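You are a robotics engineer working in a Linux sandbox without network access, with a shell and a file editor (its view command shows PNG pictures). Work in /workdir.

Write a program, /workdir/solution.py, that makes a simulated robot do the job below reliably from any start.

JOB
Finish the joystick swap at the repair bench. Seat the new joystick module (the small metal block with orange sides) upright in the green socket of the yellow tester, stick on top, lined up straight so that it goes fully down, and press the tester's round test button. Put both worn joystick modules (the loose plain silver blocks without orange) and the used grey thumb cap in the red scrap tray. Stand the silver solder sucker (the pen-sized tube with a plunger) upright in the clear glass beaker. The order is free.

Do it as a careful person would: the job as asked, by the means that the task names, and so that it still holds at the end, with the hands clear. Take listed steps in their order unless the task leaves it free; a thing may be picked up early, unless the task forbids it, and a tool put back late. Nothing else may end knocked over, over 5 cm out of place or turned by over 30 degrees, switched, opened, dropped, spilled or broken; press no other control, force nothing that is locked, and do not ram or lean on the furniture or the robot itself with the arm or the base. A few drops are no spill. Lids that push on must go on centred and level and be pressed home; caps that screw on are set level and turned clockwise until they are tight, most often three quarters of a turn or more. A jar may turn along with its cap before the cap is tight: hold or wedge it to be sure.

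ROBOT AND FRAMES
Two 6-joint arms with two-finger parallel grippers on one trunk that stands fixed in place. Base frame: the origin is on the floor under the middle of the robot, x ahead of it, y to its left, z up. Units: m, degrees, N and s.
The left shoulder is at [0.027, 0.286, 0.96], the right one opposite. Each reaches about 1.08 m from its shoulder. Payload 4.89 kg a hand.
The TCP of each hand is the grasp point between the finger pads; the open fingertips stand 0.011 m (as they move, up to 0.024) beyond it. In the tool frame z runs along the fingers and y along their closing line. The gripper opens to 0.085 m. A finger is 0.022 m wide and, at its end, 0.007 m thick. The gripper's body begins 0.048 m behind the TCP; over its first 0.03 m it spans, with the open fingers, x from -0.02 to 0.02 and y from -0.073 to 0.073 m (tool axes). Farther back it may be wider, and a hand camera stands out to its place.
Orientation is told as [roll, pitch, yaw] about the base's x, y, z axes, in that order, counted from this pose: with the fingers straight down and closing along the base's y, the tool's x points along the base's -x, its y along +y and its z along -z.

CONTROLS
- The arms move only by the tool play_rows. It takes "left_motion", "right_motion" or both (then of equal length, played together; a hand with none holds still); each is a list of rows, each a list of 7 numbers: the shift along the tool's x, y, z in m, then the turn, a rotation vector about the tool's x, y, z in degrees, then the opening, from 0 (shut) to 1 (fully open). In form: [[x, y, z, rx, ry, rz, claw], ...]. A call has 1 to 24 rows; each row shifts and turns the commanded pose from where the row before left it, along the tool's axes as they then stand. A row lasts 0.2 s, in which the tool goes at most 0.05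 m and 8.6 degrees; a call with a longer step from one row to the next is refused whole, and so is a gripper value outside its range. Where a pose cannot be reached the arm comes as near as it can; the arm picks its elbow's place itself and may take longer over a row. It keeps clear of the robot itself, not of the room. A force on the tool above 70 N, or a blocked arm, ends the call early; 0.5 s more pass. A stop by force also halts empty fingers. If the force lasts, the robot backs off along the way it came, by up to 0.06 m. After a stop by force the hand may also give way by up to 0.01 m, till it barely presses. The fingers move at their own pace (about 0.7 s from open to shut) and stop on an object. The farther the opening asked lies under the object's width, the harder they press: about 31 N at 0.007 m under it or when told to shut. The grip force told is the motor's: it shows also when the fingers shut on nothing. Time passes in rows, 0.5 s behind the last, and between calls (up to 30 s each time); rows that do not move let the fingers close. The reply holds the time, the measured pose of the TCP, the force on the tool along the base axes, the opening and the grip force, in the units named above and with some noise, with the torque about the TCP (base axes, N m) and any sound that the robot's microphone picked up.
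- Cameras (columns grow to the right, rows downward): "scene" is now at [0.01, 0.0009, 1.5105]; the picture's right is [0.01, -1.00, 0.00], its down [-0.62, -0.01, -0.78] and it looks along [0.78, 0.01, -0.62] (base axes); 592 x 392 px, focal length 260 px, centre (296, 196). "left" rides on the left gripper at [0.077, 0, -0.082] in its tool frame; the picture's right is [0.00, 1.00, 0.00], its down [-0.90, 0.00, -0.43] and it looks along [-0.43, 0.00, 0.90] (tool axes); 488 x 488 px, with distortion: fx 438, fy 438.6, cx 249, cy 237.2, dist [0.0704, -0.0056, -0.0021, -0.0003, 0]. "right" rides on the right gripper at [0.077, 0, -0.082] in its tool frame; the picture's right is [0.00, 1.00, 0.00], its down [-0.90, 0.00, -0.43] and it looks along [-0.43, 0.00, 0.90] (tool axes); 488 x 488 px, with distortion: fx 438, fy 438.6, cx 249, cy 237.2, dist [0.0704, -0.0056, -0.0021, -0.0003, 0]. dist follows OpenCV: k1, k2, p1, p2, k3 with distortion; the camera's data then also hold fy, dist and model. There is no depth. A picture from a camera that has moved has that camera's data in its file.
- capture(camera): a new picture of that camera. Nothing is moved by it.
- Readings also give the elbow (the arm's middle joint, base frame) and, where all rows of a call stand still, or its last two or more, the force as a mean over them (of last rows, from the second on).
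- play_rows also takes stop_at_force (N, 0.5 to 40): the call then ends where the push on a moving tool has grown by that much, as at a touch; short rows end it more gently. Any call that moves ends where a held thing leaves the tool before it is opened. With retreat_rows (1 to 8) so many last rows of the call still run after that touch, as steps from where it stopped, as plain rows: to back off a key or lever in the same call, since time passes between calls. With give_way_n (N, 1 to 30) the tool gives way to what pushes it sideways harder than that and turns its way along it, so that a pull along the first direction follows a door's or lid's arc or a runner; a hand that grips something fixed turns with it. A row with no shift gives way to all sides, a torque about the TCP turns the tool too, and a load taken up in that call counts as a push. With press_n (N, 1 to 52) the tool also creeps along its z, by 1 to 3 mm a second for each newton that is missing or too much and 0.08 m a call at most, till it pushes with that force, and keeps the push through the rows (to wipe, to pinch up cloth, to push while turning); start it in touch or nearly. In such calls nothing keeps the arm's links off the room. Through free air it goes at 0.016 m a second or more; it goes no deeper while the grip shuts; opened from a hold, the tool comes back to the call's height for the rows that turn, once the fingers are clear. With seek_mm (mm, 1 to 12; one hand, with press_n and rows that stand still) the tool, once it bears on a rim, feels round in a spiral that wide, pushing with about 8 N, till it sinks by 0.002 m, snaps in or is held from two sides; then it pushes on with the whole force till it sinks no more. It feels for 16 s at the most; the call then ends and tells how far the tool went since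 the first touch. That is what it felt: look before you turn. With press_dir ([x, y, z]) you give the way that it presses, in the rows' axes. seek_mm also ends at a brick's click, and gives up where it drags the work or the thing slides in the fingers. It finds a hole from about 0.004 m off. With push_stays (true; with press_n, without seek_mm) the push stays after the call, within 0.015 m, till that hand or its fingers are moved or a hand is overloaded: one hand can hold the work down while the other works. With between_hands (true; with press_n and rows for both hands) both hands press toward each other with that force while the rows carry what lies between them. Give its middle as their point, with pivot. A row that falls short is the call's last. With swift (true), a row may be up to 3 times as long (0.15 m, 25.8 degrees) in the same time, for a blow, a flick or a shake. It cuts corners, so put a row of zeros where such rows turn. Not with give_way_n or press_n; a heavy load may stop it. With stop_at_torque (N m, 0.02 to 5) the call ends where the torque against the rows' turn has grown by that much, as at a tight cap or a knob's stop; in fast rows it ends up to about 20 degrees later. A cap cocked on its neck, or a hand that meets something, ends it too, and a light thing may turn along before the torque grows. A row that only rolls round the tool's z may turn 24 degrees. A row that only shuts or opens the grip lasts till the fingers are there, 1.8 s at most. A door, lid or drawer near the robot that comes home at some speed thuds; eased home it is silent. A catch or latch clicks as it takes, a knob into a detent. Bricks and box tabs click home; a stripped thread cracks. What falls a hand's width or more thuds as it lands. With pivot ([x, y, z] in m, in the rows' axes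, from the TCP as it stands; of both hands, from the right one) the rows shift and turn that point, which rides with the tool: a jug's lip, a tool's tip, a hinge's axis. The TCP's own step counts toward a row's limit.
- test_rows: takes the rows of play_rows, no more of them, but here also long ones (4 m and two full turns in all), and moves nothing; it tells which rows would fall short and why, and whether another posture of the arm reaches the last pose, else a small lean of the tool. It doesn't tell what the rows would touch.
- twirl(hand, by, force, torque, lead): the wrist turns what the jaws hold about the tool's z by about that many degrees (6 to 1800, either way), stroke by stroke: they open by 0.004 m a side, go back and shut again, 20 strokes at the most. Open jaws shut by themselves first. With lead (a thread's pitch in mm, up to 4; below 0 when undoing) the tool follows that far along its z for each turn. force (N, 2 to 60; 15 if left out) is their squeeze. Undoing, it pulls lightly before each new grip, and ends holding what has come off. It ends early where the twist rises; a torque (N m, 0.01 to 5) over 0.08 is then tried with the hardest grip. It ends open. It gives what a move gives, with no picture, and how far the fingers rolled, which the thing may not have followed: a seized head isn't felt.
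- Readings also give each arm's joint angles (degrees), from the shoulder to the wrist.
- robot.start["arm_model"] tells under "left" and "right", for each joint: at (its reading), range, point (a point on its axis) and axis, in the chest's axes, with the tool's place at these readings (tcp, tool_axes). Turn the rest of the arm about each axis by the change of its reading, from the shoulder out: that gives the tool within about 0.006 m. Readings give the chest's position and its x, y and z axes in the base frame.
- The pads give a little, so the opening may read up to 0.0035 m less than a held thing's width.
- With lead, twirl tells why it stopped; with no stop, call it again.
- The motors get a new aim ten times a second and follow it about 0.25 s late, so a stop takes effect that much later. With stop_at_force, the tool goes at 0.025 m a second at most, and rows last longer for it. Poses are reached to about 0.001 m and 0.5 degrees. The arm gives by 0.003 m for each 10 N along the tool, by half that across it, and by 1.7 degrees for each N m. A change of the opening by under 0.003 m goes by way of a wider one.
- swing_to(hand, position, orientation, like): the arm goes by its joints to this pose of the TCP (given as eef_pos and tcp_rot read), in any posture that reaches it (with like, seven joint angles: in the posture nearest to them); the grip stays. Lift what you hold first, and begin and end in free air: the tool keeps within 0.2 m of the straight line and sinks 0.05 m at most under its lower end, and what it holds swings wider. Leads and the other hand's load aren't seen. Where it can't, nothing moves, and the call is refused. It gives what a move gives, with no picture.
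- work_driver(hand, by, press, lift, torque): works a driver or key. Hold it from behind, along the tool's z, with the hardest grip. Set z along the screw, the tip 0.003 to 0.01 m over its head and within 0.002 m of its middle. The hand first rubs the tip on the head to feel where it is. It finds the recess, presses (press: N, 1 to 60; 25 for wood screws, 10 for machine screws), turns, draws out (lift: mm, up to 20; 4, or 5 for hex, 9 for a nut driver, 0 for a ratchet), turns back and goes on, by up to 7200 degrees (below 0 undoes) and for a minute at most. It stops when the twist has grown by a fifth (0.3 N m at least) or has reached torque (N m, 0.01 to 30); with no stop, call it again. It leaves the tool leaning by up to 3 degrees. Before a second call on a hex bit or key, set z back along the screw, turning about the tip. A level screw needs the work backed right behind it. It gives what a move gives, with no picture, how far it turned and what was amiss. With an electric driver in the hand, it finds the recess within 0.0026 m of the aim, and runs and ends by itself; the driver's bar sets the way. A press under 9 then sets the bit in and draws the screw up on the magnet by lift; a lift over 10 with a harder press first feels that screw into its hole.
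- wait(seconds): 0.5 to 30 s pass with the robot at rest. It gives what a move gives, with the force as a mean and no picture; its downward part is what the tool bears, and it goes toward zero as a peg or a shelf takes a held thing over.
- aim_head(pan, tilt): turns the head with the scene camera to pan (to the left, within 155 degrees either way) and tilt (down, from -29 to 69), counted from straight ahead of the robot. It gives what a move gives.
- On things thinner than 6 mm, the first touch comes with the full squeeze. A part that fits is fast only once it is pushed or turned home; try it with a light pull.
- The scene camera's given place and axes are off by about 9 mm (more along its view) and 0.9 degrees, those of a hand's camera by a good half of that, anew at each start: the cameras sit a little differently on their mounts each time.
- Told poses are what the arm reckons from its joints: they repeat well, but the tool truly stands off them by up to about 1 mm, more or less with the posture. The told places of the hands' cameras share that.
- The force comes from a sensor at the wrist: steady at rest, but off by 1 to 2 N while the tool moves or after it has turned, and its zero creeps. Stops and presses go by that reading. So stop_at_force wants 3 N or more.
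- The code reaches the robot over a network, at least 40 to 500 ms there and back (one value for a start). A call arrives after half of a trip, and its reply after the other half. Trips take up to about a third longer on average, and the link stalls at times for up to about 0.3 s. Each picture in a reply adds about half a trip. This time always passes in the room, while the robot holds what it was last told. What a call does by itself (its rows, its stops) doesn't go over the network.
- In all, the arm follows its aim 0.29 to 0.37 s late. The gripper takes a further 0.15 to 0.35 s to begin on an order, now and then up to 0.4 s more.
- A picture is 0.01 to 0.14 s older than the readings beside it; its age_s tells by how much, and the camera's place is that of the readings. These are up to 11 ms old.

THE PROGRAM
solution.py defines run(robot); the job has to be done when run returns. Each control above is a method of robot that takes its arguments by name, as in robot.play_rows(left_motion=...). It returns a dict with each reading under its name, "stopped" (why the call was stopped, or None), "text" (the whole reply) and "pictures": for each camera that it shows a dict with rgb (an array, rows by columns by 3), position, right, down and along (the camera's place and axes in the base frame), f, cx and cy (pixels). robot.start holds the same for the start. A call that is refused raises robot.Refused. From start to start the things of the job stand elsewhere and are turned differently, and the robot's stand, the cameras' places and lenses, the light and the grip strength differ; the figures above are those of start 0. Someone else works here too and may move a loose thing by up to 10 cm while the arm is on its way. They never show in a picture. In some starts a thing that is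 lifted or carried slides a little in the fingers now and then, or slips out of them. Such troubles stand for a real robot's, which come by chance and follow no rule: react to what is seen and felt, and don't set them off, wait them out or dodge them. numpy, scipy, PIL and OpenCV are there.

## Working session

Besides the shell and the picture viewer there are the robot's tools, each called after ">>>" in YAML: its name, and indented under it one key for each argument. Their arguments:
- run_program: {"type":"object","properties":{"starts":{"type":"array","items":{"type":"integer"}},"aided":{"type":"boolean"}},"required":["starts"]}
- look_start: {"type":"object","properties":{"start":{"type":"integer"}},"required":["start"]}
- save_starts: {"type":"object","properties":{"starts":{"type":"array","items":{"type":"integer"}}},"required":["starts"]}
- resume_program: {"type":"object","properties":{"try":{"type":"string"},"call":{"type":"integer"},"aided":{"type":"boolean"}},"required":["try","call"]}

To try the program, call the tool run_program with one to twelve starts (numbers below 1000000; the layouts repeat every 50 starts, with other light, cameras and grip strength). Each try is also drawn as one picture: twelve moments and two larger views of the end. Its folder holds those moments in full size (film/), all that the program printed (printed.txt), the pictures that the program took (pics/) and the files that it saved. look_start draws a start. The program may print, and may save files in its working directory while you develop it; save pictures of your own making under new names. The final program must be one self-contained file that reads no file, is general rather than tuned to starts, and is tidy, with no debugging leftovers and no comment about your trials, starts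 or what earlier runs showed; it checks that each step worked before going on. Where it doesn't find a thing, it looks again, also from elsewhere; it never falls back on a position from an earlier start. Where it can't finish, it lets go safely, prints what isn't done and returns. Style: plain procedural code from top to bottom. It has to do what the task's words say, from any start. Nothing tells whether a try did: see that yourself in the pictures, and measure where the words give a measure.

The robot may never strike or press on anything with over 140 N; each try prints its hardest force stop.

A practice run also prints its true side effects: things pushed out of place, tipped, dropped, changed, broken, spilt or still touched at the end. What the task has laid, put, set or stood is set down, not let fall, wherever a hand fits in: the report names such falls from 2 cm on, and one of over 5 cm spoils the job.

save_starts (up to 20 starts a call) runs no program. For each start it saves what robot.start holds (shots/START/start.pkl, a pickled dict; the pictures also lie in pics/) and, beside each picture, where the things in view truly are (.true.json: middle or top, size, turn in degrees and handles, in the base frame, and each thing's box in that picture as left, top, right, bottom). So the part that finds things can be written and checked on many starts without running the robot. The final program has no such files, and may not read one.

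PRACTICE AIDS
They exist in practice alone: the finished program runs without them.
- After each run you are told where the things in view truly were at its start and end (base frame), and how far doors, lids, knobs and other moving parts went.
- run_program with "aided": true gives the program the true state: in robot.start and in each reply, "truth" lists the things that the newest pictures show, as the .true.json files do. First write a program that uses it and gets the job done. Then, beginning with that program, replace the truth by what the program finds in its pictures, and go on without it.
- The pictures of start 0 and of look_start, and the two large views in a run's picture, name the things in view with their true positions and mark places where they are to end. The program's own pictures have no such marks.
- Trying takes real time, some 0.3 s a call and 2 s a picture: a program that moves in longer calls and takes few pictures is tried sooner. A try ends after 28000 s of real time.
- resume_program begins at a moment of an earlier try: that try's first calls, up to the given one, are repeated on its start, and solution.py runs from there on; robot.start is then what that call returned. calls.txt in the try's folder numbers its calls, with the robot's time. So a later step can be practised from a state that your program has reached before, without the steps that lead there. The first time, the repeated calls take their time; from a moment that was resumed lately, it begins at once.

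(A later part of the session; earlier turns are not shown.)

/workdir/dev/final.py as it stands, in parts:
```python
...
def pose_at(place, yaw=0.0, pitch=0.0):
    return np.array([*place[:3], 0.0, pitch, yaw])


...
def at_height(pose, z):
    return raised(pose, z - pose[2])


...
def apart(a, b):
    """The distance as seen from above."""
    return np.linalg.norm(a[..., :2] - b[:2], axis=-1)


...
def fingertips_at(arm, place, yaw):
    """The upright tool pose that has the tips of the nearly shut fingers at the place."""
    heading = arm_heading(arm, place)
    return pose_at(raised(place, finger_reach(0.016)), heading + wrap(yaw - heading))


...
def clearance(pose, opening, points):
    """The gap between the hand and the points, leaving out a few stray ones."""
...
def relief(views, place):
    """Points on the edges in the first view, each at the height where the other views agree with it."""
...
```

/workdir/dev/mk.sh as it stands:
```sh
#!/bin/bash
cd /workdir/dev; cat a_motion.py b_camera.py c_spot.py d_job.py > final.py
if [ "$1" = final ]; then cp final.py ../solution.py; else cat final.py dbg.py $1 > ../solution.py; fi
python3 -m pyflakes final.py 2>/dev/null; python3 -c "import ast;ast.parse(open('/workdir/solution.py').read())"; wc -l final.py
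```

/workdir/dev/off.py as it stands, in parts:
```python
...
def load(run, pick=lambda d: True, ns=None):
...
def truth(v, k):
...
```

```bash
cd /workdir/dev; cat b_camera.py c_spot.py
```

```text
# ---------------------------------------------------------------- cameras

def capture(arm):
    return make_view(arm, arm.robot.capture(camera=arm.side)["pictures"][arm.side])


def make_view(arm, picture):
    """A picture freed of distortion; a fourth channel is 1 where it shows the room."""
    lens = np.array([[picture["f"], 0, picture["cx"]],
                     [0, picture.get("fy", picture["f"]), picture["cy"]], [0, 0, 1]], float)
    rgb = np.asarray(picture["rgb"], np.float32) / 255
    image = cv2.undistort(cv2.cvtColor(rgb, cv2.COLOR_RGB2RGBA), lens,
                          np.array(picture.get("dist", [0.0] * 5), float))
    view = SimpleNamespace(arm=arm, image=image, lens=lens, place=np.array(picture["position"]),
                           axes=np.column_stack([picture["right"], picture["down"], picture["along"]]))
    room = (image[..., 3] > 0.99).astype(np.uint8)
    half, tip = arm.width / 2, finger_reach(arm.width)
    finger = np.array([[x, half + y, tip - z] for x in (-0.013, 0.013)
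                       for y, z in [(-0.002, -0.002), (0.01, -0.002), (-0.002, 0.07), (0.05, 0.07)]])
    for side in (-1, 1):
        corners = project(view, arm.pose[:3] + finger * [1, side, 1] @ tool_axes(arm.pose).T)
        cv2.fillConvexPoly(room, cv2.convexHull(corners.astype(np.int32)), 0)
    image[..., 3] = room
    return view


def camera_pose(view):
    """The camera's place and axes, corrected for how it sits on its mount."""
    mount = view.arm.mount
    return view.place + view.axes @ mount[:3], view.axes @ Rotation.from_rotvec(mount[3:]).as_matrix()


def project(view, points):
    place, frame = camera_pose(view)
    local = (points - place) @ frame @ view.lens.T
    return local[..., :2] / np.maximum(local[..., 2:], 0.005)


def plane_to_picture(view, pose):
    """The homography from x and y in the pose's frame to the picture."""
    place, frame = camera_pose(view)
    return view.lens @ frame.T @ np.column_stack([axes(pose)[:, :2], pose[:3] - place])


def top_view(view, pose, half, cell=0.001):
    """The picture laid on a square of the level plane around the pose."""
    count = round(half / cell)
    grid = np.array([[cell, 0, -count * cell], [0, cell, -count * cell], [0, 0, 1]])
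    return cv2.warpPerspective(view.image, plane_to_picture(view, pose) @ grid, (2 * count + 1,) * 2,
                               flags=cv2.INTER_LINEAR | cv2.WARP_INVERSE_MAP)


def on_plane(pose, top, pixel, cell=0.001):
    """The place that a pixel of a top view stands for."""
    return placed(pose, np.append((np.asarray(pixel) - len(top) // 2) * cell, 0))


def viewpoint(target, distance, yaw, pitch):
    """The tool pose from which the hand camera looks straight at the target."""
    pose = pose_at(target, yaw, pitch)
    sight = np.array([-np.sin(np.radians(CAMERA_TILT)), 0.0, np.cos(np.radians(CAMERA_TILT))])
    pose[:3] -= tool_axes(pose) @ (CAMERA_PLACE + distance * sight)
    return pose


def sample(image, pixels):
    return cv2.remap(image, pixels.astype(np.float32), None, cv2.INTER_LINEAR)


def find_edges(view, image, strokes, reach):
    """Where the image falls most steeply from the left to the right of each stroke."""
    pixels = project(view, strokes)
    along = pixels[:, 1] - pixels[:, 0]
    normals = along[:, ::-1] * [-1, 1] / (np.linalg.norm(along, axis=1, keepdims=True) + 1e-12)
    steps = np.arange(-reach - 2, reach + 2.01, 0.1)
    profiles = sample(image, pixels[:, :1] + steps[:, None] * normals[:, None])
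    fall = -ndimage.gaussian_filter1d(profiles, 8, order=1, mode="nearest")[:, 20:-20]
    best = fall.argmax(axis=1)
    edges = pixels[:, 0] + steps[20 + best, None] * normals
    inside = np.all((edges > 15) & (edges < np.array(image.shape[::-1]) - 15), axis=1)
    valid = inside & (best > 0) & (best < fall.shape[1] - 1) & (fall.max(axis=1) > 0.0005)
    return edges, normals, valid


def edge_misses(view, strokes, found):
    edges, normals, valid = found
    return np.where(valid, np.sum((project(view, strokes[:, 0]) - edges) * normals, axis=1), 9.0)


def fit_outline(view, channel, outline, pose, reaches, free=(0, 1, 5)):
    """Refine a pose until the outline lies on the edges in one colour channel.

    Returns the pose, the share of the outline that fits, and the edges."""
    light = view.image[..., channel] ** 2.2
    units = np.diag([0.001, 0.001, 0.001, 1.0, 1.0, 1.0])[list(free)]
    for reach in reaches:
        found = find_edges(view, light, placed(pose, outline), reach)
        fit = least_squares(lambda change: edge_misses(view, placed(pose + change @ units, outline), found),
                            np.zeros(len(free)), loss="cauchy", f_scale=reach / 6)
        pose = pose + fit.x @ units
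    return pose, np.mean(np.abs(fit.fun) < 1.0), found


def fit_tester(view, tester, free=(0, 1, 5)):
    return fit_outline(view, 1, TESTER_OUTLINE, tester, (18, 12, 6, 3), free)


def fit_plate(view, plate, free=(0, 1, 5)):
    """Find a module's top plate within 6 mm of the pose; returns its pose and the share that fits."""
    steps = np.arange(-0.006, 0.0061, 0.00025)
    shifts = np.array([[x, y, 0] for x in steps for y in steps])
    strokes = placed(plate, PLATE_OUTLINE)
    inward = np.cross([0, 0, 1], strokes[:, 1] - strokes[:, 0])
    inward *= 0.0004 / np.linalg.norm(inward, axis=1, keepdims=True)
    blue = np.log(cv2.GaussianBlur(view.image[..., 2], None, 0.6) + 0.03)
    inner, outer = (sample(blue, project(view, shifts[:, None] + strokes[:, 0] + side)) for side in (inward, -inward))
    shift = shifts[np.clip(inner - outer, 0, 0.2).sum(axis=1).argmax()]
    return fit_outline(view, 2, PLATE_OUTLINE, shifted(plate, shift), (3, 3), free)[:2]


# ---------------------------------------------------------------- finding things
# Each spot function searches a square around a place on the bench in one view.
# It returns finds, each with a pose and a score that is 1 where the find is barely credible.

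def make_find(pose, score):
    return SimpleNamespace(pose=pose, score=score)


def colour_mask(top, hue, spread, saturation, value=0.2):
    h, s, v = cv2.split(cv2.cvtColor(cv2.GaussianBlur(top[..., :3], None, 0.6), cv2.COLOR_RGB2HSV))
    return (np.abs(wrap(h - hue)) < spread) & (s > saturation) & (v > value)


def red(top):
    return colour_mask(top, 4, 16, 0.52, 0.15)


def whiteness(top):
    return np.log(top[..., :3].min(axis=2) + 0.1)


def disc(radius):
    return cv2.getStructuringElement(cv2.MORPH_ELLIPSE, (2 * radius + 1,) * 2)


def standing_out(top, cell=0.001):
    """How much whiter than their surroundings the narrow things are."""
    white = whiteness(top)
    smooth = np.where(top[..., 3] > 0.99, cv2.morphologyEx(white, cv2.MORPH_CLOSE, disc(round(0.002 / cell))), 0)
    return white - cv2.morphologyEx(smooth, cv2.MORPH_OPEN, disc(round(0.014 / cell)))


def blobs(mask, least, most):
    """The blobs of a fitting area, each as a mask with its holes filled."""
    labels, _ = ndimage.label(ndimage.binary_fill_holes(mask), np.ones((3, 3)))
    areas = np.bincount(labels.ravel())
    return [labels == label for label, area in enumerate(areas) if label and least < area < most]


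def pixels_of(mask):
    return np.argwhere(mask)[:, ::-1].astype(np.int32)


def is_whole(blob, top):
    return ndimage.binary_erosion(top[..., 3] > 0.99, iterations=3)[blob].all()


def boxed(plane, top, blob):
    """The smallest box around the blob: its pose, with x along it, its length and its width."""
    centre, sides, angle = cv2.minAreaRect(pixels_of(blob))
    pose = pose_at(on_plane(plane, top, centre), plane[5] + angle + 90 * (sides[0] < sides[1]))
    return pose, (max(sides) + 0.5) / 1000, (min(sides) + 0.5) / 1000


def best_ring(plane, top, image, radii, contrast):
    """The place that is most fully ringed by a bright line between two darker ones."""
    image = np.where(top[..., 3] > 0.99, cv2.GaussianBlur(image, None, 0.6), np.nan)
    shares = []
    for x, y, _ in circle([0, 0, 0], 1.0, 32)[:, 0]:
        inner, line, outer = (cv2.warpAffine(image, np.array([[1, 0, -r * x], [0, 1, -r * y]]), image.shape,
                                             borderValue=np.nan) for r in radii)
        shares.append(np.nan_to_num(np.clip((line - np.maximum(inner, outer)) / contrast, -0.5, 1)))
    _, share, _, pixel = cv2.minMaxLoc(cv2.GaussianBlur(np.mean(shares, axis=0), None, 0.5))
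    return pose_at(on_plane(plane, top, pixel)), share


def spot_tester(view, place, half):
    """A yellow frame with the green socket at one end."""
    plane = raised(place, PANEL_HEIGHT)
    top = top_view(view, plane, half)
    for blob in blobs(colour_mask(top, 46, 12, 0.5, 0.3), 600, 20000):
        pose, length, width = boxed(plane, top, blob)
        socket = blob & colour_mask(top, 155, 30, 0.35)
        if socket.sum() > 150:
            if relative(pose, boxed(plane, top, socket)[0])[0] > 0:
                pose[5] += 180
            yield make_find(pose, 2.0)
        elif width > 0.04 and length > 0.08:
            yield make_find(pose, 0.9)


def spot_tray(view, place, half):
    """A red box of the tray's size."""
    plane = raised(place, TRAY_HEIGHT)
    top = top_view(view, plane, half)
    for blob in blobs(cv2.morphologyEx(np.uint8(red(top)), cv2.MORPH_OPEN, disc(2)), 3000, 15000):
        pose, *size = boxed(plane, top, blob)
        misfit = np.abs(np.subtract(size, TRAY_SIZE)).sum()
        yield make_find(pose, 2 - misfit / 0.03 if is_whole(blob, top) else 0.9)


def spot_cap(view, place, half):
    """The worn tan ring on top of the thumb cap."""
    plane = raised(place, CAP_HEIGHT)
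    top = top_view(view, plane, half)
    tan = np.log((top[..., 1] + 0.03) / (top[..., 2] + 0.03))
    pose, share = best_ring(plane, top, tan, (2, 6.8, 10.8), 0.12)
    yield make_find(pose, share / 0.75)


def spot_beaker(view, place, half):
    """The beaker's rim, which shows as a dark ring."""
    plane = raised(place, BEAKER_HEIGHT - 0.001)
    top = top_view(view, plane, half)
    darkness = -np.log(top[..., :3].mean(axis=2) + 0.03)
    pose, share = best_ring(plane, top, darkness, (30, 33.3, 36.8), 0.15)
    yield make_find(pose, share / 0.5)


def spot_blocks(view, place, half, new):
    """Bright blocks of a module's size that lie free on the bench or the mat, with orange or without."""
    plane = raised(place, PLATE_HEIGHT)
    top = top_view(view, plane, half)
    white = whiteness(top)
    slopes = cv2.Scharr(white, -1, 1, 0) + 1j * cv2.Scharr(white, -1, 0, 1)
    mat = cv2.morphologyEx(np.uint8(colour_mask(top, 194, 14, 0.5, 0.1)), cv2.MORPH_OPEN, disc(1))
    ground = np.ones_like(mat)
    if mat.sum() > 500:
        cv2.fillConvexPoly(ground, cv2.convexHull(pixels_of(cv2.blur(mat * 255, (9, 9)) > 200)), 0)
    orange = colour_mask(top, 12, 13, 0.5, 0.4)
    for blob in blobs(red(top), 1000, np.inf):
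        orange &= ~ndimage.binary_dilation(blob, iterations=2)
    for blob in blobs(cv2.morphologyEx(np.uint8(standing_out(top) > 0.25), cv2.MORPH_CLOSE, disc(1)), 100, 800):
        gap = ndimage.distance_transform_edt(~blob)
        around = (gap > 2) & (gap < 8)
        background = np.percentile(white[around], 75)
        blob &= white > 0.7 * background + 0.3 * np.percentile(white[blob], 80)
        if blob.sum() < 70 or (ground | mat)[around].mean() < 0.6 or not is_whole(blob, top):
            continue
        pose, length, width = boxed(plane, top, blob)
        sides = orange & (gap < 4)
        if width > 0.012 and 0.015 < length < 0.032 and new == (sides.sum() >= 8):
            pose[5] = np.angle(np.sum((slopes ** 4 / (abs(slopes) ** 2 + 1e-9))[gap < 2]), deg=True) / 4
            if new:
                rough = bearing(pixels_of(sides).mean(axis=0) - pixels_of(blob).mean(axis=0)) - 144
                pose[5] += 90 * round((rough - pose[5]) / 90)
            yield make_find(pose, (white[blob].mean() - background) / 0.25)


def spot_module(view, place, half):
    return spot_blocks(view, place, half, new=True)


def spot_worn(view, place, half):
    for find in spot_blocks(view, place, half, new=False):
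        if next(spot_cap(view, at_height(find.pose, place[2]), 0.018)).score < 0.9:
            yield find


def spot_sucker(view, place, half):
    """Match a bright barrel with a thin bright rod behind it, first coarsely and then finely."""
    patches = [(-0.063, 0.048, 0, 0.009, 1.0), (-0.063, 0.048, 0.011, 0.015, -0.7),
               (-0.112, -0.078, 0, 0.0015, 0.4), (-0.112, -0.078, 0.004, 0.009, -0.4),
               (-0.071, -0.065, 0, 0.009, -0.15), (0.05, 0.056, 0, 0.009, -0.15)]
    pose = raised(place, 0.013)
    for span, cell, turns in [(half + 0.08, 0.002, np.arange(0, 360, 3)), (0.14, 0.001, np.arange(-3, 3.1, 0.5))]:
        top = top_view(view, pose, span, cell)
        image = np.clip(standing_out(top, cell) / 0.4, 0, 1)
        count = round(0.115 / cell)
        y, x = np.mgrid[-count:count + 1, -count:count + 1] * cell
        pattern = np.zeros(x.shape)
        for back, front, inner, outer, weight in patches:
            patch = (back <= x) & (x <= front) & (inner <= abs(y)) & (abs(y) <= outer)
            pattern += weight * patch / patch.sum()
        matches = []
        for turn in turns:
            kernel = ndimage.rotate(pattern, -turn, reshape=False, order=1)
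            _, fit, _, pixel = cv2.minMaxLoc(cv2.filter2D(image, -1, kernel, borderType=cv2.BORDER_CONSTANT))
            matches.append((fit, pixel, turn))
        fit, pixel, turn = max(matches)
        pose = pose_at(on_plane(pose, top, pixel, cell), pose[5] + turn)
    yield make_find(pose, fit / 0.7)


def relief(views, place):
    """Points on the edges in the first view, each at the height where the other views agree with it."""
    def local(image):
        return cv2.GaussianBlur(image, None, 2.5)

    details = []
    for view in views:
        colours = np.log(cv2.GaussianBlur(view.image[..., :3], None, 0.8) + 0.1)
        details.append(np.dstack([colours - local(colours), cv2.erode(view.image[..., 3], disc(8))]))
    first = details[0][..., :3]
    power = local((first ** 2).sum(axis=2))
    heights = np.arange(0, 0.135, 0.0015)
    fits = []
    for height in heights:
        to_plane = np.linalg.inv(plane_to_picture(views[0], raised(place, height)))
        likeness = []
        for view, detail in zip(views[1:], details[1:]):
            other = cv2.warpPerspective(detail, plane_to_picture(view, raised(place, height)) @ to_plane,
                                        power.shape[::-1], flags=cv2.INTER_LINEAR | cv2.WARP_INVERSE_MAP)
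            shared, own = (local(np.einsum("ijk,ijk->ij", other[..., :3], image)) for image in (first, other[..., :3]))
            likeness.append(other[..., 3] * 2 * shared / (power + own + 0.001))
        fits.append((np.sum(likeness, axis=0) - np.min(likeness, axis=0)) / (len(likeness) - 1))
    on_edge = power > 0.6 * cv2.dilate(power, disc(3))
    rows, columns = np.nonzero(on_edge & (np.max(fits, axis=0) * details[0][..., 3] > 0.7))
    eye, frame = camera_pose(views[0])
    rays = np.column_stack([columns, rows, np.ones(len(rows))]) @ (frame @ np.linalg.inv(views[0].lens)).T
    drops = place[2] + heights[np.argmax(fits, axis=0)[rows, columns]] - eye[2]
    return eye + rays * (drops / rays[:, 2])[:, None]
```

```bash
cd /workdir/dev; cat d_job.py; cat dbg.py; cat off.py; cat lg.sh
```

```text
SPOTTERS = {"tester": spot_tester, "tray": spot_tray, "beaker": spot_beaker, "new module": spot_module,
            "worn module": spot_worn, "thumb cap": spot_cap, "solder sucker": spot_sucker}


# ---------------------------------------------------------------- looking round

def rise(bench, arm):
    """Lift the hand above the things on the bench."""
    if arm.aim[2] < bench.height + 0.15:
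        move(arm, aloft(arm, arm.aim, bench.height + 0.16))


def park(bench, arm):
    rest = pose_at(arm.base + [0.29, 0.1 * np.sign(arm.base[1]), 0.24])
    if apart(arm.aim, rest) > 0.02:
        rise(bench, arm)
        move(arm, rest)


def take_arm(bench, *places):
    """The arm that is better placed for all the places, with the other one out of its way."""
    nearer, other = sorted(bench.arms, key=lambda arm: max(apart(place, arm.base) for place in places))
    park(bench, other)
    return nearer


def look_from(bench, arm, pose):
    rise(bench, arm)
    arm.opening = FULL_OPENING
    move(arm, pose)
    return capture(arm)


def overhead(bench, arm, place):
    """The pose for looking straight down; far away the hand turns round, which saves reach."""
    turn = np.interp(apart(place, arm.base), [0.55, 0.85], [0, 150]) * np.sign(arm.base[1])
    return viewpoint(at_height(place, bench.height), 0.32, arm_heading(arm, place) - turn, CAMERA_TILT)


def look_down(bench, place):
    arm = take_arm(bench, place)
    return look_from(bench, arm, overhead(bench, arm, place))


def look_around(bench, view, place):
    """The relief around a place, from the overhead view just taken and three more beside it."""
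    middle = view.arm.aim
    others = [look_from(bench, view.arm, shifted(middle, axes(pose_at(place, middle[5])) @ step))
              for step in circle([0, 0, 0], -0.04, 3)[:, 0]]
    return relief([view, *others], pose_at(at_height(place, bench.height)))


def survey(bench):
    """Take pictures of the bench within reach, from other places each time."""
    ahead, aside, yaw = [(0, 0, 0), (-0.05, 0.09, 25), (0.03, -0.09, -25)][bench.surveys % 3]
    bench.surveys += 1
    bench.views = []
    for x, y in [(0.42, 0.22), (0.64, 0.22), (0.82, 0.12), (0.42, 0.0), (0.42, -0.18),
                 (0.64, 0.0), (0.64, -0.18), (0.82, -0.15)]:
        place = pose_at([x + ahead, y + aside, bench.height])
        pose = viewpoint(place, 0.38, yaw, 20 if x < 0.7 else 0)
        bench.views.append((look_from(bench, take_arm(bench, place), pose), place))


def finds_in(bench, name, view, place):
    """What may be the thing, best first: within reach, and not part of the tester or in the tray."""
    finds = []
    for find in SPOTTERS[name](view, pose_at(at_height(place, bench.height)), 0.23):
        taken = any(lies_over(find.pose, bench.poses[other], size) and other != name
                    for other, size in [("tester", TESTER_SIZE), ("tray", TRAY_SIZE)] if other in bench.poses)
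        if find.score > 0.85 and not taken and min(apart(find.pose, arm.base) for arm in bench.arms) < 0.93:
            finds.append(find)
    return sorted(finds, key=lambda find: -find.score)


def leads_to(bench, name):
    """Places to look for a thing: where it was last, then what the pictures and new surveys suggest."""
    if name in bench.poses:
        yield bench.poses[name]
    for search in range(4):
        if search or not bench.views:
            survey(bench)
        finds = [find for view, place in bench.views for find in finds_in(bench, name, view, place)]
        for _ in range(4):
            if finds:
                best = max(finds, key=lambda find: find.score)
                finds = [find for find in finds if apart(find.pose, best.pose) > 0.04]
                yield best.pose


def locate(bench, name):
    """Find a thing and measure it from right above; returns its pose and that view."""
    for place in leads_to(bench, name):
        for _ in range(3):
            view = look_down(bench, place)
            finds = finds_in(bench, name, view, place)
            if not finds:
                break
            if finds[0].score >= 1 and apart(finds[0].pose, place) < 0.015:
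                bench.poses[name] = finds[0].pose
                return finds[0].pose, view
            place = finds[0].pose
    raise Trouble(f"the {name} is nowhere to be seen")


def calibrate(bench, arm):
    """Work out how a hand camera sits on its mount, and the bench's height, from views of the tester."""
    tester = bench.poses["tester"]
    seen = []
    for turn, pitch, distance in [(0, 20, 0.29), (-75, -5, 0.25), (0, -15, 0.27), (75, -5, 0.25), (140, 15, 0.26)]:
        view = look_from(bench, arm, viewpoint(tester, distance, arm_heading(arm, tester) + turn, pitch))
        _, share, found = fit_tester(view, tester, free=(0, 1, 2, 5))
        if share > 0.6:
            seen.append((view, found))
    if len(seen) < 4:
        raise Trouble("the tester's panel cannot be made out")
    units = np.diag([0.001, 0.001, 0.001, 1.0, 1.0, 1.0])[[0, 1, 2, 5]]

    def misses(guess):
        arm.mount = guess[:6] / 1000
        strokes = placed(tester + guess[6:] @ units, TESTER_OUTLINE)
        return np.concatenate([edge_misses(view, strokes, found) for view, found in seen])

    fit = least_squares(misses, np.zeros(10), loss="soft_l1", f_scale=0.5)
    if np.mean(np.abs(misses(fit.x)) < 1.0) < 0.6:
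        arm.mount = np.zeros(6)
        raise Trouble("the views of the tester do not agree")
    bench.poses["tester"] = tester + fit.x[6:] @ units
    bench.height = bench.poses["tester"][2] - PANEL_HEIGHT


def get_bearings(bench):
    locate(bench, "tester")
    for arm, other in (bench.arms[::-1], bench.arms):
        park(bench, other)
        calibrate(bench, arm)
    locate(bench, "beaker")
    locate(bench, "tray")


# ---------------------------------------------------------------- handling

def obstacles(bench, clutter=()):
    """Points on the upper edges of the tester, the tray, the beaker and any given clutter."""
    return np.concatenate([
        placed(bench.poses["tester"], rectangle([0, 0, 0], *TESTER_SIZE, 60, 1.0)[:, 0]),
        placed(bench.poses["tester"], circle(raised(SOCKET, 0.015), 0.016, 40)[:, 0]),
        placed(bench.poses["tray"], rectangle([0, 0, 0], *TRAY_SIZE, 50, 1.0)[:, 0]),
        placed(bench.poses["beaker"], circle([0, 0, 0.003], 0.041, 120)[:, 0]),
        np.reshape(clutter, (-1, 3))[::3]])


def hover(bench, arm, pose, opening):
    """Bring the empty hand over the things on the bench and down to the pose."""
    rise(bench, arm)
    arm.opening = opening
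    move(arm, aloft(arm, pose, bench.height + 0.16), pose)
    if np.linalg.norm((arm.pose - pose)[:3]) > 0.003:
        raise Trouble("the place is out of reach")


def grip(arm, name, opening, widths):
    """Shut the fingers where they stand, and check that they hold something of a fitting width."""
    set_grip(arm, 0.0)
    if not widths[0] < arm.width < widths[1]:
        set_grip(arm, opening)
        raise Trouble(f"the fingers did not get hold of the {name}")
    arm.load = SimpleNamespace(name=name, origin=arm.aim, opening=opening)


def carry(bench, arm, goal, points):
    """Take a small held thing to the goal, no higher than what lies along the way demands."""
    points = points[points[:, 2] > bench.height + 0.03]
    way = np.linspace(arm.aim, goal, 30)
    lowest = max(arm.load.origin[2] + 0.045, goal[2])
    for z in np.arange(lowest, lowest + 0.1, 0.01):
        if all(clearance(at_height(pose, z - 0.012), arm.width, points) > 0.012 for pose in way[3:-3]):
            break
    move(arm, aloft(arm, arm.aim, z), aloft(arm, goal, z), goal, step=0.025)


def release(arm, retreat=0.05):
    """Open the fingers and draw them back along their length."""
    opening, arm.load = arm.load.opening, None
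    set_grip(arm, opening)
    move(arm, shifted(arm.aim, axes(arm.aim)[:, 2] * retreat), step=0.015)


def recover(bench):
    """Put back what a hand still holds, note where something was lost, and lift the hands clear."""
    for arm in sorted(bench.arms, key=lambda arm: arm.load is not None):
        if arm.load and arm.width < 0.002:
            bench.poses[arm.load.name], arm.load = arm.pose, None
        if arm.load:
            origin = arm.load.origin
            z = bench.height + 0.16 + 0.12 * abs(np.sin(np.radians(arm.aim[4])))
            move(arm, aloft(arm, arm.aim, z), aloft(arm, origin, z), raised(origin, 0.04), step=0.025)
            feel(arm, raised(origin, -0.002), force=3.0)
            release(arm)
        park(bench, arm)


# ---------------------------------------------------------------- the steps of the job

def pick_up_module(bench):
    """Grip the new module by its upper half; returns the arm and the module's pose."""
    module, view = locate(bench, "new module")
    points = look_around(bench, view, module)
    points = obstacles(bench, points[apart(points, module) > 0.018])
    arm = take_arm(bench, module, bench.poses["tester"])
    opening, hold = 0.026, [0.0, MODULE_FOOT[1], -0.0055]
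    grasps = [fingertips_at(arm, placed(module, hold), module[5] + turn) for turn in (0, 180)]
    grasp = clearest(arm, grasps, opening, points)
    turn = grasp[5] - module[5]
    hover(bench, arm, raised(grasp, 0.035), opening)
    module, share = fit_plate(capture(arm), module)
    if share < 0.5:
        raise Trouble("the new module is not standing where it was seen")
    grasp = fingertips_at(arm, placed(module, hold), module[5] + turn)
    move(arm, raised(grasp, 0.025))
    if feel(arm, grasp):
        raise Trouble("something is in the way of the fingers")
    grip(arm, "new module", opening, (0.012, 0.018))
    return arm, module, points


def seat_module(bench):
    arm, module, points = pick_up_module(bench)
    plate, turn = relative(arm.pose, module), arm.pose[5] - module[5]
    tester = bench.poses["tester"]
    seated = fingertips_at(arm, tester, tester[5] + turn)
    seated[:3] = placed(tester, SOCKET - MODULE_FOOT) - axes(seated) @ plate
    carry(bench, arm, raised(seated, 0.025), points)
    feel(arm, raised(seated, 0.01))
    for _ in range(5):
        view = capture(arm)
        tester, tester_share, _ = fit_tester(view, tester)
        module, module_share = fit_plate(view, pose_at(placed(arm.pose, plate), arm.pose[5] - turn), free=(0, 1))
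        if tester_share < 0.25 or module_share < 0.5:
            raise Trouble("the held module and the socket cannot be made out")
        miss = placed(tester, SOCKET) - placed(module, MODULE_FOOT)
        move(arm, arm.aim + [*miss[:2], 0, 0, 0, 0])
        feel(arm, at_height(arm.aim, seated[2] - 0.004), step=0.001)
        if arm.pose[2] - seated[2] < 0.002:
            release(arm)
            break
        move(arm, at_height(arm.aim, seated[2] + 0.01))
    else:
        raise Trouble("the module does not go into the socket")
    view = capture(arm)
    tester = bench.poses["tester"] = fit_tester(view, tester)[0]
    home = pose_at(placed(tester, SOCKET - MODULE_FOOT), tester[5])
    module, share = fit_plate(view, home)
    if share < 0.4 or apart(module, home) > 0.002:
        raise Trouble("the module does not sit right in the socket")


def press_button(bench):
    tester, view = locate(bench, "tester")
    tester = bench.poses["tester"] = fit_tester(view, tester)[0]
    arm = view.arm
    presses = [fingertips_at(arm, placed(tester, BUTTON), yaw) for yaw in range(0, 360, 30)]
    press = clearest(arm, presses, 0.0, obstacles(bench))
    hover(bench, arm, raised(press, 0.012), 0.0)
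    feel(arm, raised(press, -0.007), force=8.0, step=0.001)
    clicked = "click" in arm.text
    move(arm, raised(press, 0.05))
    if not clicked:
        raise Trouble("the test button did not click")


def look_into_tray(bench):
    """The tray's pose, and a map of its floor in mm that is true where something lies."""
    tray, view = locate(bench, "tray")
    top = top_view(view, at_height(tray, bench.height + 0.012), 0.047)
    return tray, ndimage.binary_opening(~red(top), disc(2))[4:-4]


def scrap(bench, name):
    tray, before = look_into_tray(bench)
    thing, view = locate(bench, name)
    points = look_around(bench, view, thing)
    heights = points[apart(points, thing) < 0.011, 2] - bench.height
    if len(heights) < 40 or not 0.006 < np.median(heights) < 0.032:
        raise Trouble(f"what looked like the {name} has another shape")
    points = obstacles(bench, points[apart(points, thing) > 0.018])
    arm = take_arm(bench, thing, tray)
    opening = 0.032
    hold = at_height(thing, bench.height + max(np.percentile(heights, 70) - 0.01, 0.003))
    grasps = [fingertips_at(arm, hold, thing[5] + turn) for turn in range(0, 360, 15 if name == "thumb cap" else 90)]
    grasp = clearest(arm, grasps, opening, points)
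    hover(bench, arm, raised(grasp, 0.04), opening)
    if feel(arm, grasp) and arm.pose[2] - grasp[2] > 0.004:
        raise Trouble("something is in the way of the fingers")
    grip(arm, name, opening, (0.008, 0.027))

    slot = min((-27, 27, 0), key=lambda x: before[18:-18, 47 + x - 12:47 + x + 13].sum() // 30)
    floor = at_height(placed(tray, [slot / 1000, 0, 0]), hold[2])
    drops = [fingertips_at(arm, floor, tray[5] + turn) for turn in (0, 180)]
    drop = clearest(arm, drops, opening, obstacles(bench))
    carry(bench, arm, raised(drop, 0.045), points)
    feel(arm, raised(drop, -0.008), force=3.0)
    if arm.pose[2] - drop[2] > 0.025:
        raise Trouble("something is in the way in the tray")
    release(arm)
    if look_into_tray(bench)[1].sum() < before.sum() + 100:
        raise Trouble(f"the {name} is not in the tray")
    del bench.poses[name]


def stand_sucker(bench):
    beaker, _ = locate(bench, "beaker")
    sucker, view = locate(bench, "solder sucker")
    arm = take_arm(bench, sucker, beaker)
    opening = 0.029
    grasp = fingertips_at(arm, at_height(placed(sucker, SUCKER_COLLAR), bench.height + 0.002), sucker[5])
    hover(bench, arm, raised(grasp, 0.04), opening)
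    feel(arm, grasp)
    if arm.pose[2] - grasp[2] > 0.009:
        raise Trouble("something is in the way of the fingers")
    move(arm, raised(arm.aim, 0.0015))
    grip(arm, "solder sucker", opening, (0.016, 0.024))
    tip = relative(arm.pose, placed(sucker, SUCKER_TIP))
    move(arm, raised(arm.aim, 0.05), step=0.01)
    capture(arm)
    move(arm, aloft(arm, arm.aim, bench.height + 0.2), step=0.025)

    side = np.sign(arm.base[1])
    for turn in (60, 80, 40, 100, 20, 120, 0):
        stand = pose_at(at_height(beaker, bench.height + 0.004), bearing(beaker[:3] - arm.base) + side * turn, 80)
        stand = shifted(stand, -axes(stand) @ tip)
        if reachable(arm, raised(stand, 0.12), stand, shifted(stand, axes(stand)[:, 2] * 0.1)):
            break
    else:
        raise Trouble("the beaker is out of reach")
    watcher = next(other for other in bench.arms if other is not arm)
    look_from(bench, watcher, viewpoint(raised(beaker, 0.03), 0.36, stand[5] + side * 90, -20))
    move(arm, raised(stand, 0.12), step=0.025)
    capture(watcher)
    feel(arm, raised(stand, -0.02), force=3.0, step=0.003)
    if arm.pose[2] - stand[2] > 0.03:
        raise Trouble("the sucker does not go into the beaker")
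    capture(watcher)
    park(bench, watcher)
    arm.load.opening = 0.06
    set_grip(arm, 0.026)
    release(arm, retreat=0.1)
    move(arm, raised(arm.aim, 0.1))
    look_down(bench, beaker)


def attempt(bench, step, *details):
    """Try a step a few times; tells whether it worked."""
    for _ in range(4):
        try:
            step(bench, *details)
            return True
        except (Trouble, bench.robot.Refused) as trouble:
            print("Trouble:", trouble)
        for _ in range(3):
            try:
                recover(bench)
                break
            except (Trouble, bench.robot.Refused) as trouble:
                print("Trouble:", trouble)
    return False


def run(robot):
    bench = SimpleNamespace(robot=robot, arms=[make_arm(robot, "right"), make_arm(robot, "left")],
                            height=USUAL_BENCH_HEIGHT, poses={}, views=[], surveys=0)
    if not attempt(bench, get_bearings):
        print("Not done: the whole job, since the tester, the tray and the beaker could not all be made out.")
        return
    undone = []
    if not attempt(bench, seat_module):
        undone.append("seating and testing the new module")
    elif not attempt(bench, press_button):
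        undone.append("pressing the test button")
    for name in ("thumb cap", "worn module", "worn module"):
        if not attempt(bench, scrap, name):
            undone.append(f"putting a {name} in the scrap tray")
    if not attempt(bench, stand_sucker):
        undone.append("standing the solder sucker in the beaker")
    attempt(bench, recover)
    print("Not done: " + "; ".join(undone) + "." if undone else "The job is done.")

import pickle as _pk, sys as _sys, time as _time
_NAMES = ['new joystick module', 'used thumb cap', 'solder sucker', 'water beaker', 'scrap tray', 'stick drift tester', 'worn joystick module']
class Spy:
    def __init__(s, robot):
        s._r = robot; s.start = robot.start; s.Refused = robot.Refused; s.n = 0; s.last = robot.start; s.truth = robot.start.get('truth'); s.log = open('log.txt', 'w'); s.known = {}
    def __getattr__(s, name):
        def call(**kw):
            r = getattr(s._r, name)(**kw); s.n += 1
            s.truth = r.get('truth'); s.reply = r
            if 'clock' in r:
                s.last = r
                h = 'left' if 'left_motion' in kw else 'right'
                extra = [l for l in r['text'].split('\n') if l.startswith('heard')]
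                print(s.n, name, r['clock'], h, len(kw.get(h + '_motion', [])), kw.get('stop_at_force', ''), r[h + '_eef_pos'], r[h + '_tcp_rot'], 'F', r[h + '_ft_force'], 'w', r[h + '_gripper_width'], extra or '', 'q', r[h + '_joint angles'], r['stopped'] or '', file=s.log, flush=True)
            elif name == 'test_rows':
                print(s.n, name, r['text'], file=s.log, flush=True)
            return r
        return call
_capture = capture
def capture(arm):
    v = _capture(arm); s = arm.robot; p = s.reply['pictures'][arm.side]
    d = dict(picture=p, rgb=p['rgb'], arm=dict(side=arm.side, mount=arm.mount.copy()), truth=s.truth, width=arm.width, tool=arm.pose)
    f = _sys._getframe(1); st = []
    while f and f.f_code.co_name not in ('run', 'attempt'):
        if f.f_code.co_name != 'traced': st.append(f.f_code.co_name)
        if 'name' in f.f_locals and f.f_code.co_name != 'traced': d['label'] = f.f_locals['name']
        f = f.f_back
    d['stack'] = st
    _pk.dump(d, open('v%03d.pkl' % s.n, 'wb')); print(s.n, 'capture', arm.side, st, file=s.log, flush=True)
    for t in s.truth or []:
        if t['name'] in _NAMES and 'centre' in t:
            k = t['name'] + (str(t['size'][0]) if 'worn' in t['name'] else ''); c = np.array(t['centre'])
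            if k not in s.known or np.linalg.norm(s.known[k] - c) > 0.003: print('TRUTH', k, c, t['yaw'], t['tilt'], *(('inhand', relative(arm.pose, c)) if arm.load else ()), file=s.log); s.known[k] = c
    return v
def _brief(x):
    if isinstance(x, (tuple, list)): return '(' + ' '.join(_brief(y) for y in x[:3]) + ')'
    if isinstance(x, np.ndarray): return str(x.round(4)) if x.size <= 6 else '.'
    if isinstance(x, SimpleNamespace): return _brief((x.pose, x.score)) if hasattr(x, 'score') else '.'
    return '%.4g' % x if isinstance(x, (float, np.floating)) else getattr(x, '__name__', str(x))
def _trace(fname, log):
    g = globals()[fname]
    def traced(*a, **k):
        r = g(*a, **k)
        more = _brief(float(clearance(r, a[2], a[3]))) if fname == 'clearest' else (a[1].mount * 1000, a[0].poses['tester']) if fname == 'calibrate' else int(r[1].sum()) if fname == 'look_into_tray' else ''
        print('>', fname, *[_brief(x) for x in a if isinstance(x, str) or callable(x)], '->', _brief(r), more, file=log, flush=True); return r
    traced.__name__ = fname
    globals()[fname] = traced
_run = run
def run(robot):
    np.set_printoptions(precision=4, suppress=True, linewidth=200)
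    spy = Spy(robot); out = _sys.stdout; t0 = _time.time()
    for f in ['finds_in', 'locate', 'calibrate', 'clearest', 'fit_plate', 'fit_tester', 'attempt', 'look_into_tray'] + _MORE:
        if f in globals(): _trace(f, spy.log)
    class Tee:
        def write(s, t): spy.log.write(t); out.write(t)
        def flush(s): spy.log.flush()
    _sys.stdout = Tee()
    try: _run(spy)
    finally: _sys.stdout = out; print('real', _time.time() - t0, _time.process_time(), file=spy.log, flush=True)
_MORE = []
import glob, pickle, os, sys, time
import numpy as np, cv2
from mont import mont
from lv import bgr, rd
np.set_printoptions(precision=4, suppress=True, linewidth=200)
for f in ['a_motion.py', 'b_camera.py', 'c_spot.py']:
    if os.path.exists('/workdir/dev/' + f): exec(open('/workdir/dev/' + f).read())
_M = {}
def mounts(run):
    if run not in _M:
        m = {}
        for f in sorted(glob.glob(rd(run) + '/v*.pkl'))[::-1]:
            d = pickle.load(open(f, 'rb')); m.setdefault(d['arm']['side'], d['arm']['mount'])
            if len(m) == 2: break
        _M[run] = m
    return _M[run]
def load(run, pick=lambda d: True, ns=None):
    for f in sorted(glob.glob(rd(run) + '/v*.pkl')):
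        n = int(os.path.basename(f)[1:-4])
        if ns is not None and n not in ns: continue
        d = pickle.load(open(f, 'rb')); d['label'] = d.get('label') or ''
        if not pick(d): continue
        arm = SimpleNamespace(side=d['arm']['side'], mount=mounts(run)[d['arm']['side']], width=d['width'], pose=d['tool'], base=np.array([0.06, 0.42 if d['arm']['side'] == 'left' else -0.42, 0.96]))
        pic = d.get('picture') or dict(rgb=d['rgb'], f=d['focal'][0], fy=d['focal'][1], cx=d['centre'][0], cy=d['centre'][1], dist=d['dist'], position=d['place'], right=d['axes'][:, 0], down=d['axes'][:, 1], along=d['axes'][:, 2])
        v = make_view(arm, pic); v.truth = d['truth']; v.stack = d['stack']; v.label = d['label']; v.tag = f'{run}/{n}'; v.n = n
        yield v
def one(run, n): return next(load(run, ns=[n]))
NAMES = dict(tester='stick drift tester', tray='scrap tray', beaker='water beaker', cap='used thumb cap', module='new joystick module', worn='worn joystick module', sucker='solder sucker')
def truth(v, k):
    out = []
    for t in v.truth or []:
        if t['name'] == NAMES[k] and 'centre' in t:
            p = pose_at(t['centre'], t['yaw'])
            if k == 'beaker': p[:3] = placed(p, [0.002, 0, 0])
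            if k == 'module': p[:3] = placed(p, [-0.0012, -0.0012, 0.003])
            if k == 'sucker': p[5] = wrap(p[5] + 90)
            out.append(p)
    return out
R12 = ['12.%d' % s for s in (0, 4, 6, 7, 8, 9, 10, 11)]
#!/bin/bash
# lg.sh RUN.START pattern
r=$(printf %03d ${1%.*}); grep -hE "$2" /workdir/runs/${r}_start${1#*.}/log.txt | sed -E 's/ q \[[^]]*\]//; s/ +/ /g; s/\[ /[/g; s/ 0\. 0\. / /' | cut -c1-${3:-130}
```

View /workdir/dev/v.png

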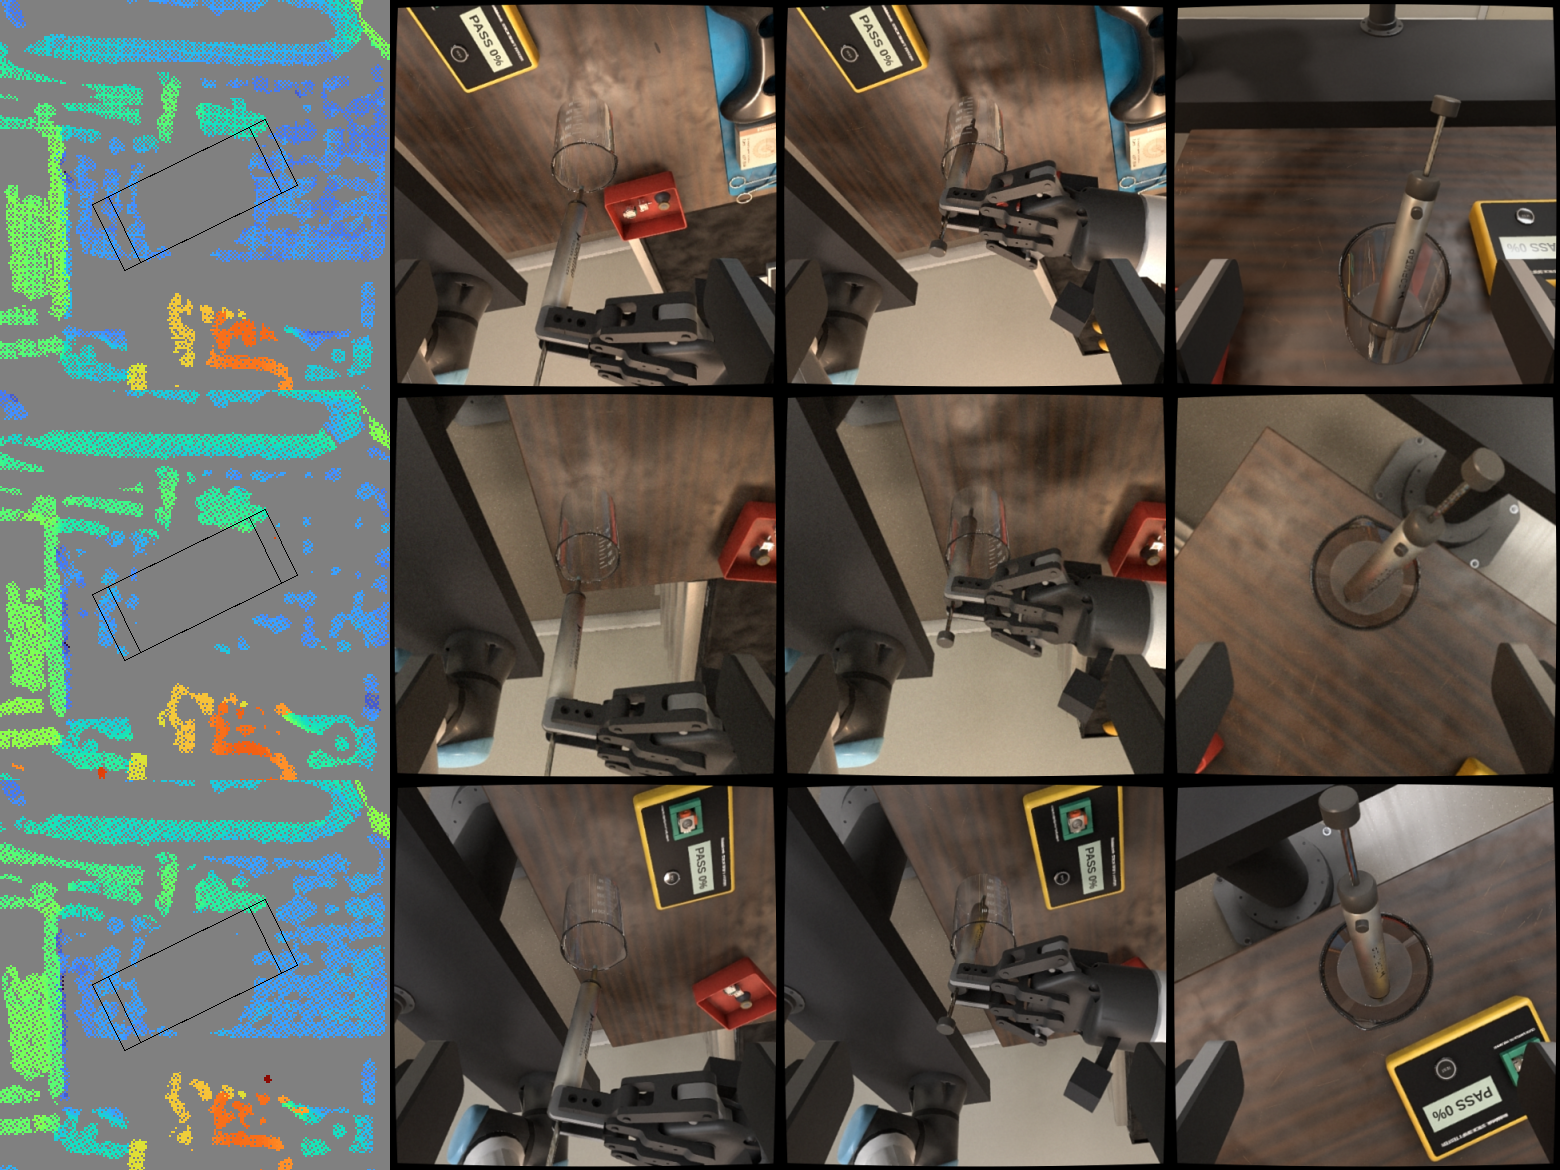

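```bash
cd /workdir/dev; cat rl.py mont.py lv.py; ./mk.sh final; nproc; df -h /workdir | tail -1
```

```text
from off import *
ims=[]
def drawpts(P,p,half=0.14,cell=0.0015):
    n=round(half/cell); c=np.full((2*n+1,2*n+1),-1.0)
    ij=np.round((P[:,:2]-p[:2])/cell).astype(int)+n; ok=((ij>=0)&(ij<=2*n)).all(1)
    np.maximum.at(c,(ij[ok,1],ij[ok,0]),P[ok,2]-0.85)
    o=cv2.applyColorMap(np.uint8(np.sqrt(np.clip(c,0,.135)/0.135)*255),cv2.COLORMAP_TURBO); o[c<-0.5]=128; return o
if __name__=='__main__':
 for r in ['12.0','12.7','12.9']:
  for k,lab in [('worn','0.021'),('sucker','sucker'),('worn','0.019'),('module','new')]:
    V=list(load(r,lambda d:lab in d['label'])); p=min(truth(V[0],k),key=lambda p:apart(p,V[0].place)); 
    if k=='sucker': p[:3]=placed(p,[-0.04,0,0])
    p=pose_at([p[0],p[1],0.85])
    t=time.time(); P=relief(V,p); near=P[np.hypot(*(P[:,:2]-p[:2]).T)<0.011]; print(r,k,round(time.time()-t,2),len(P),len(near),np.percentile(near[:,2]-0.85,[10,50,90]))
    ims+=[bgr(top_view(V[0],p,0.14,0.0015)[...,:3]),drawpts(P,p)]
 mont(ims,8)
import sys,cv2,numpy as np,pickle
def load(f):
    if f.endswith('.pkl'):
        p=pickle.load(open(f,'rb'))['pictures']; return np.ascontiguousarray(list(p.values())[0]['rgb'][...,::-1])
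    return cv2.imread(f)
def mont(ims,cols,out='/workdir/dev/v.png',labels=None):
    h=max(i.shape[0] for i in ims);w=max(i.shape[1] for i in ims)
    rows=(len(ims)+cols-1)//cols
    M=np.zeros((rows*h,cols*w,3),np.uint8)
    for k,i in enumerate(ims):
        M[k//cols*h:k//cols*h+i.shape[0],k%cols*w:k%cols*w+i.shape[1]]=i
        if labels: cv2.putText(M,str(labels[k]),(k%cols*w+3,k//cols*h+13),0,0.45,(0,255,255),1)
    cv2.imwrite(out,M)
if __name__=='__main__':
    cols=int(sys.argv[1]);sc=float(sys.argv[2]);fs=sys.argv[3:]
    mont([cv2.resize(load(f),None,fx=sc,fy=sc,interpolation=cv2.INTER_CUBIC if sc>1 else cv2.INTER_AREA) for f in fs],cols,labels=[f.split('/')[-1] if 'runs' not in f else f.split('/')[1]+'/'+f.split('/')[-1] for f in fs])
import pickle, glob, sys, cv2, numpy as np
from types import SimpleNamespace
from mont import mont
def lv(f):
    d = pickle.load(open(f, 'rb')); v = SimpleNamespace(**d); v.arm = SimpleNamespace(**d['arm']); v.u8 = d['rgb']; v.rgb = d['rgb'].astype(np.float32) / 255; v.file = f; v.tag = f.split('/')[-2] + '/' + f.split('/')[-1][:-4]; return v
def rd(run):
    a = str(run).split('.'); return f'/workdir/runs/{int(a[0]):03d}_start' + (a[1] if len(a) > 1 else '*')
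def files(run): return sorted(glob.glob(rd(run) + '/v*.pkl'))
def views(run): return [lv(f) for f in files(run)]
def view(run, n): return lv(glob.glob(rd(run) + f'/v{int(n):03d}.pkl')[0])
def bgr(a): return np.ascontiguousarray((np.clip(a, 0, 1) * 255).astype(np.uint8)[..., ::-1]) if a.ndim == 3 else cv2.cvtColor((np.clip(a, 0, 1) * 255).astype(np.uint8), cv2.COLOR_GRAY2BGR)
def tr(v, name): return [t for t in v.truth if t['name'] == name and 'centre' in t]
if __name__ == '__main__':
    run, cols, sc = sys.argv[1], int(sys.argv[2]), float(sys.argv[3])
    V = [view(run, n) for n in sys.argv[4:]] or views(run)
    mont([cv2.resize(bgr(v.rgb), None, fx=sc, fy=sc, interpolation=cv2.INTER_CUBIC if sc > 1 else cv2.INTER_AREA) for v in V], cols, labels=[v.tag[-4:] + ' ' + '<'.join(v.stack[:3]) for v in V])
940 final.py
2
/dev/vda        252G  2.7G   79G   4% /
```

```bash
cd /workdir/dev; cat > t1.py <<'E'
from off import *
from scipy.spatial import cKDTree
import itertools
for r in ['13.5','13.7','13.12','13.35']:
    V=list(load(r,lambda d:'scrap' in d['stack'] and 'worn' in d['label']))
    idx=[i for i,v in enumerate(V) if 'look_around' in v.stack and 'look_around' not in V[i-1].stack]
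    for i in idx:
        W=V[i-1:i+3]; p=min(truth(W[0],'worn'),key=lambda p:apart(p,W[0].place))
        P=relief(W,pose_at([p[0],p[1],0.85]))
        cnt=cKDTree(P).query_ball_point(P,0.006,return_length=True)
        h=P[apart(P,p)<0.011,2]-0.85
        hold=at_height(p,0.85+max(np.percentile(h,70)-0.01,0.003))
        out=[]
        for k in (0,25,40,60):
            Q=P[(cnt>k)&(apart(P,p)>0.018)][::3]
            out.append((k,int((cnt>k).sum()),[round(1000*clearance(fingertips_at(W[0].arm,hold,p[5]+t),o,Q),1) for t,o in ((0,.032),(0,.028),(90,.032))]))
        print(r,p[[0,1,5]],out, 'high',np.sort(cnt[P[:,2]>0.85+0.125])[-1:])
E
python3 t1.py; for s in 5 7; do ./lg.sh 13.$s 'play_rows.* 2  \[' 170 | grep -oE 'w 0\.0[0-2][0-9]*' | tr '\n' ' '; echo; done
```

```text
13.5 [   0.812   -0.149 -114.   ] [(0, 46566, [np.float64(1.9), np.float64(1.5), np.float64(-16.6)]), (25, 46101, [np.float64(1.9), np.float64(2.0), np.float64(-16.6)]), (40, 45368, [np.float64(1.7), np.float64(2.1), np.float64(-16.6)]), (60, 43243, [np.float64(1.9), np.float64(2.0), np.float64(-16.9)])] high []
13.5 [  0.618  -0.082 -90.   ] [(0, 19381, [np.float64(0.9), np.float64(0.9), np.float64(7.4)]), (25, 18926, [np.float64(1.3), np.float64(1.3), np.float64(8.9)]), (40, 17927, [np.float64(18.3), np.float64(18.3), np.float64(10.9)]), (60, 16580, [np.float64(28.1), np.float64(29.0), np.float64(11.9)])] high []
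13.7 [   0.812   -0.099 -114.   ] [(0, 42888, [np.float64(0.4), np.float64(0.0), np.float64(-18.0)]), (25, 42261, [np.float64(0.4), np.float64(0.0), np.float64(-17.6)]), (40, 41001, [np.float64(0.4), np.float64(0.0), np.float64(-17.5)]), (60, 38363, [np.float64(0.4), np.float64(0.0), np.float64(-17.7)])] high []
13.7 [  0.618  -0.032 -90.   ] [(0, 19072, [np.float64(26.9), np.float64(27.0), np.float64(14.5)]), (25, 18695, [np.float64(26.9), np.float64(26.9), np.float64(14.7)]), (40, 18183, [np.float64(26.9), np.float64(27.0), np.float64(14.2)]), (60, 16860, [np.float64(26.9), np.float64(27.0), np.float64(14.5)])] high []
13.12 [   0.912   -0.149 -114.   ] [(0, 45555, [np.float64(1.1), np.float64(1.0), np.float64(-17.6)]), (25, 45044, [np.float64(0.7), np.float64(1.0), np.float64(-18.0)]), (40, 44238, [np.float64(1.0), np.float64(1.0), np.float64(-17.5)]), (60, 41923, [np.float64(1.0), np.float64(1.2), np.float64(-17.7)])] high []
13.12 [  0.718  -0.082 -90.   ] [(0, 18076, [np.float64(18.3), np.float64(19.2), np.float64(45.9)]), (25, 17690, [np.float64(18.0), np.float64(19.2), np.float64(48.3)]), (40, 17232, [np.float64(18.2), np.float64(19.0), np.float64(48.4)]), (60, 16429, [np.float64(18.4), np.float64(19.2), np.float64(48.7)])] high []
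13.35 [   0.812   -0.099 -114.   ] [(0, 44699, [np.float64(1.8), np.float64(1.5), np.float64(-18.2)]), (25, 44057, [np.float64(2.0), np.float64(2.1), np.float64(-18.2)]), (40, 43114, [np.float64(1.6), np.float64(2.0), np.float64(-18.2)]), (60, 40674, [np.float64(1.9), np.float64(2.3), np.float64(-18.2)])] high []
13.35 [  0.618  -0.032 -90.   ] [(0, 21379, [np.float64(17.9), np.float64(17.5), np.float64(22.3)]), (25, 20989, [np.float64(17.9), np.float64(17.5), np.float64(22.3)]), (40, 20442, [np.float64(17.9), np.float64(17.5), np.float64(22.3)]), (60, 19006, [np.float64(17.9), np.float64(17.5), np.float64(22.3)])] high []
w 0.0155 w 0.0256 w 0.0256 w 0.0164 w 0.0164 w 0.014 w 0.014 w 0.0183 w 0.02 w 0.0256 
w 0.0156 w 0.0256 w 0.0256 w 0.016 w 0.014 w 0.014 w 0.0184 w 0.02 w 0.026 
```

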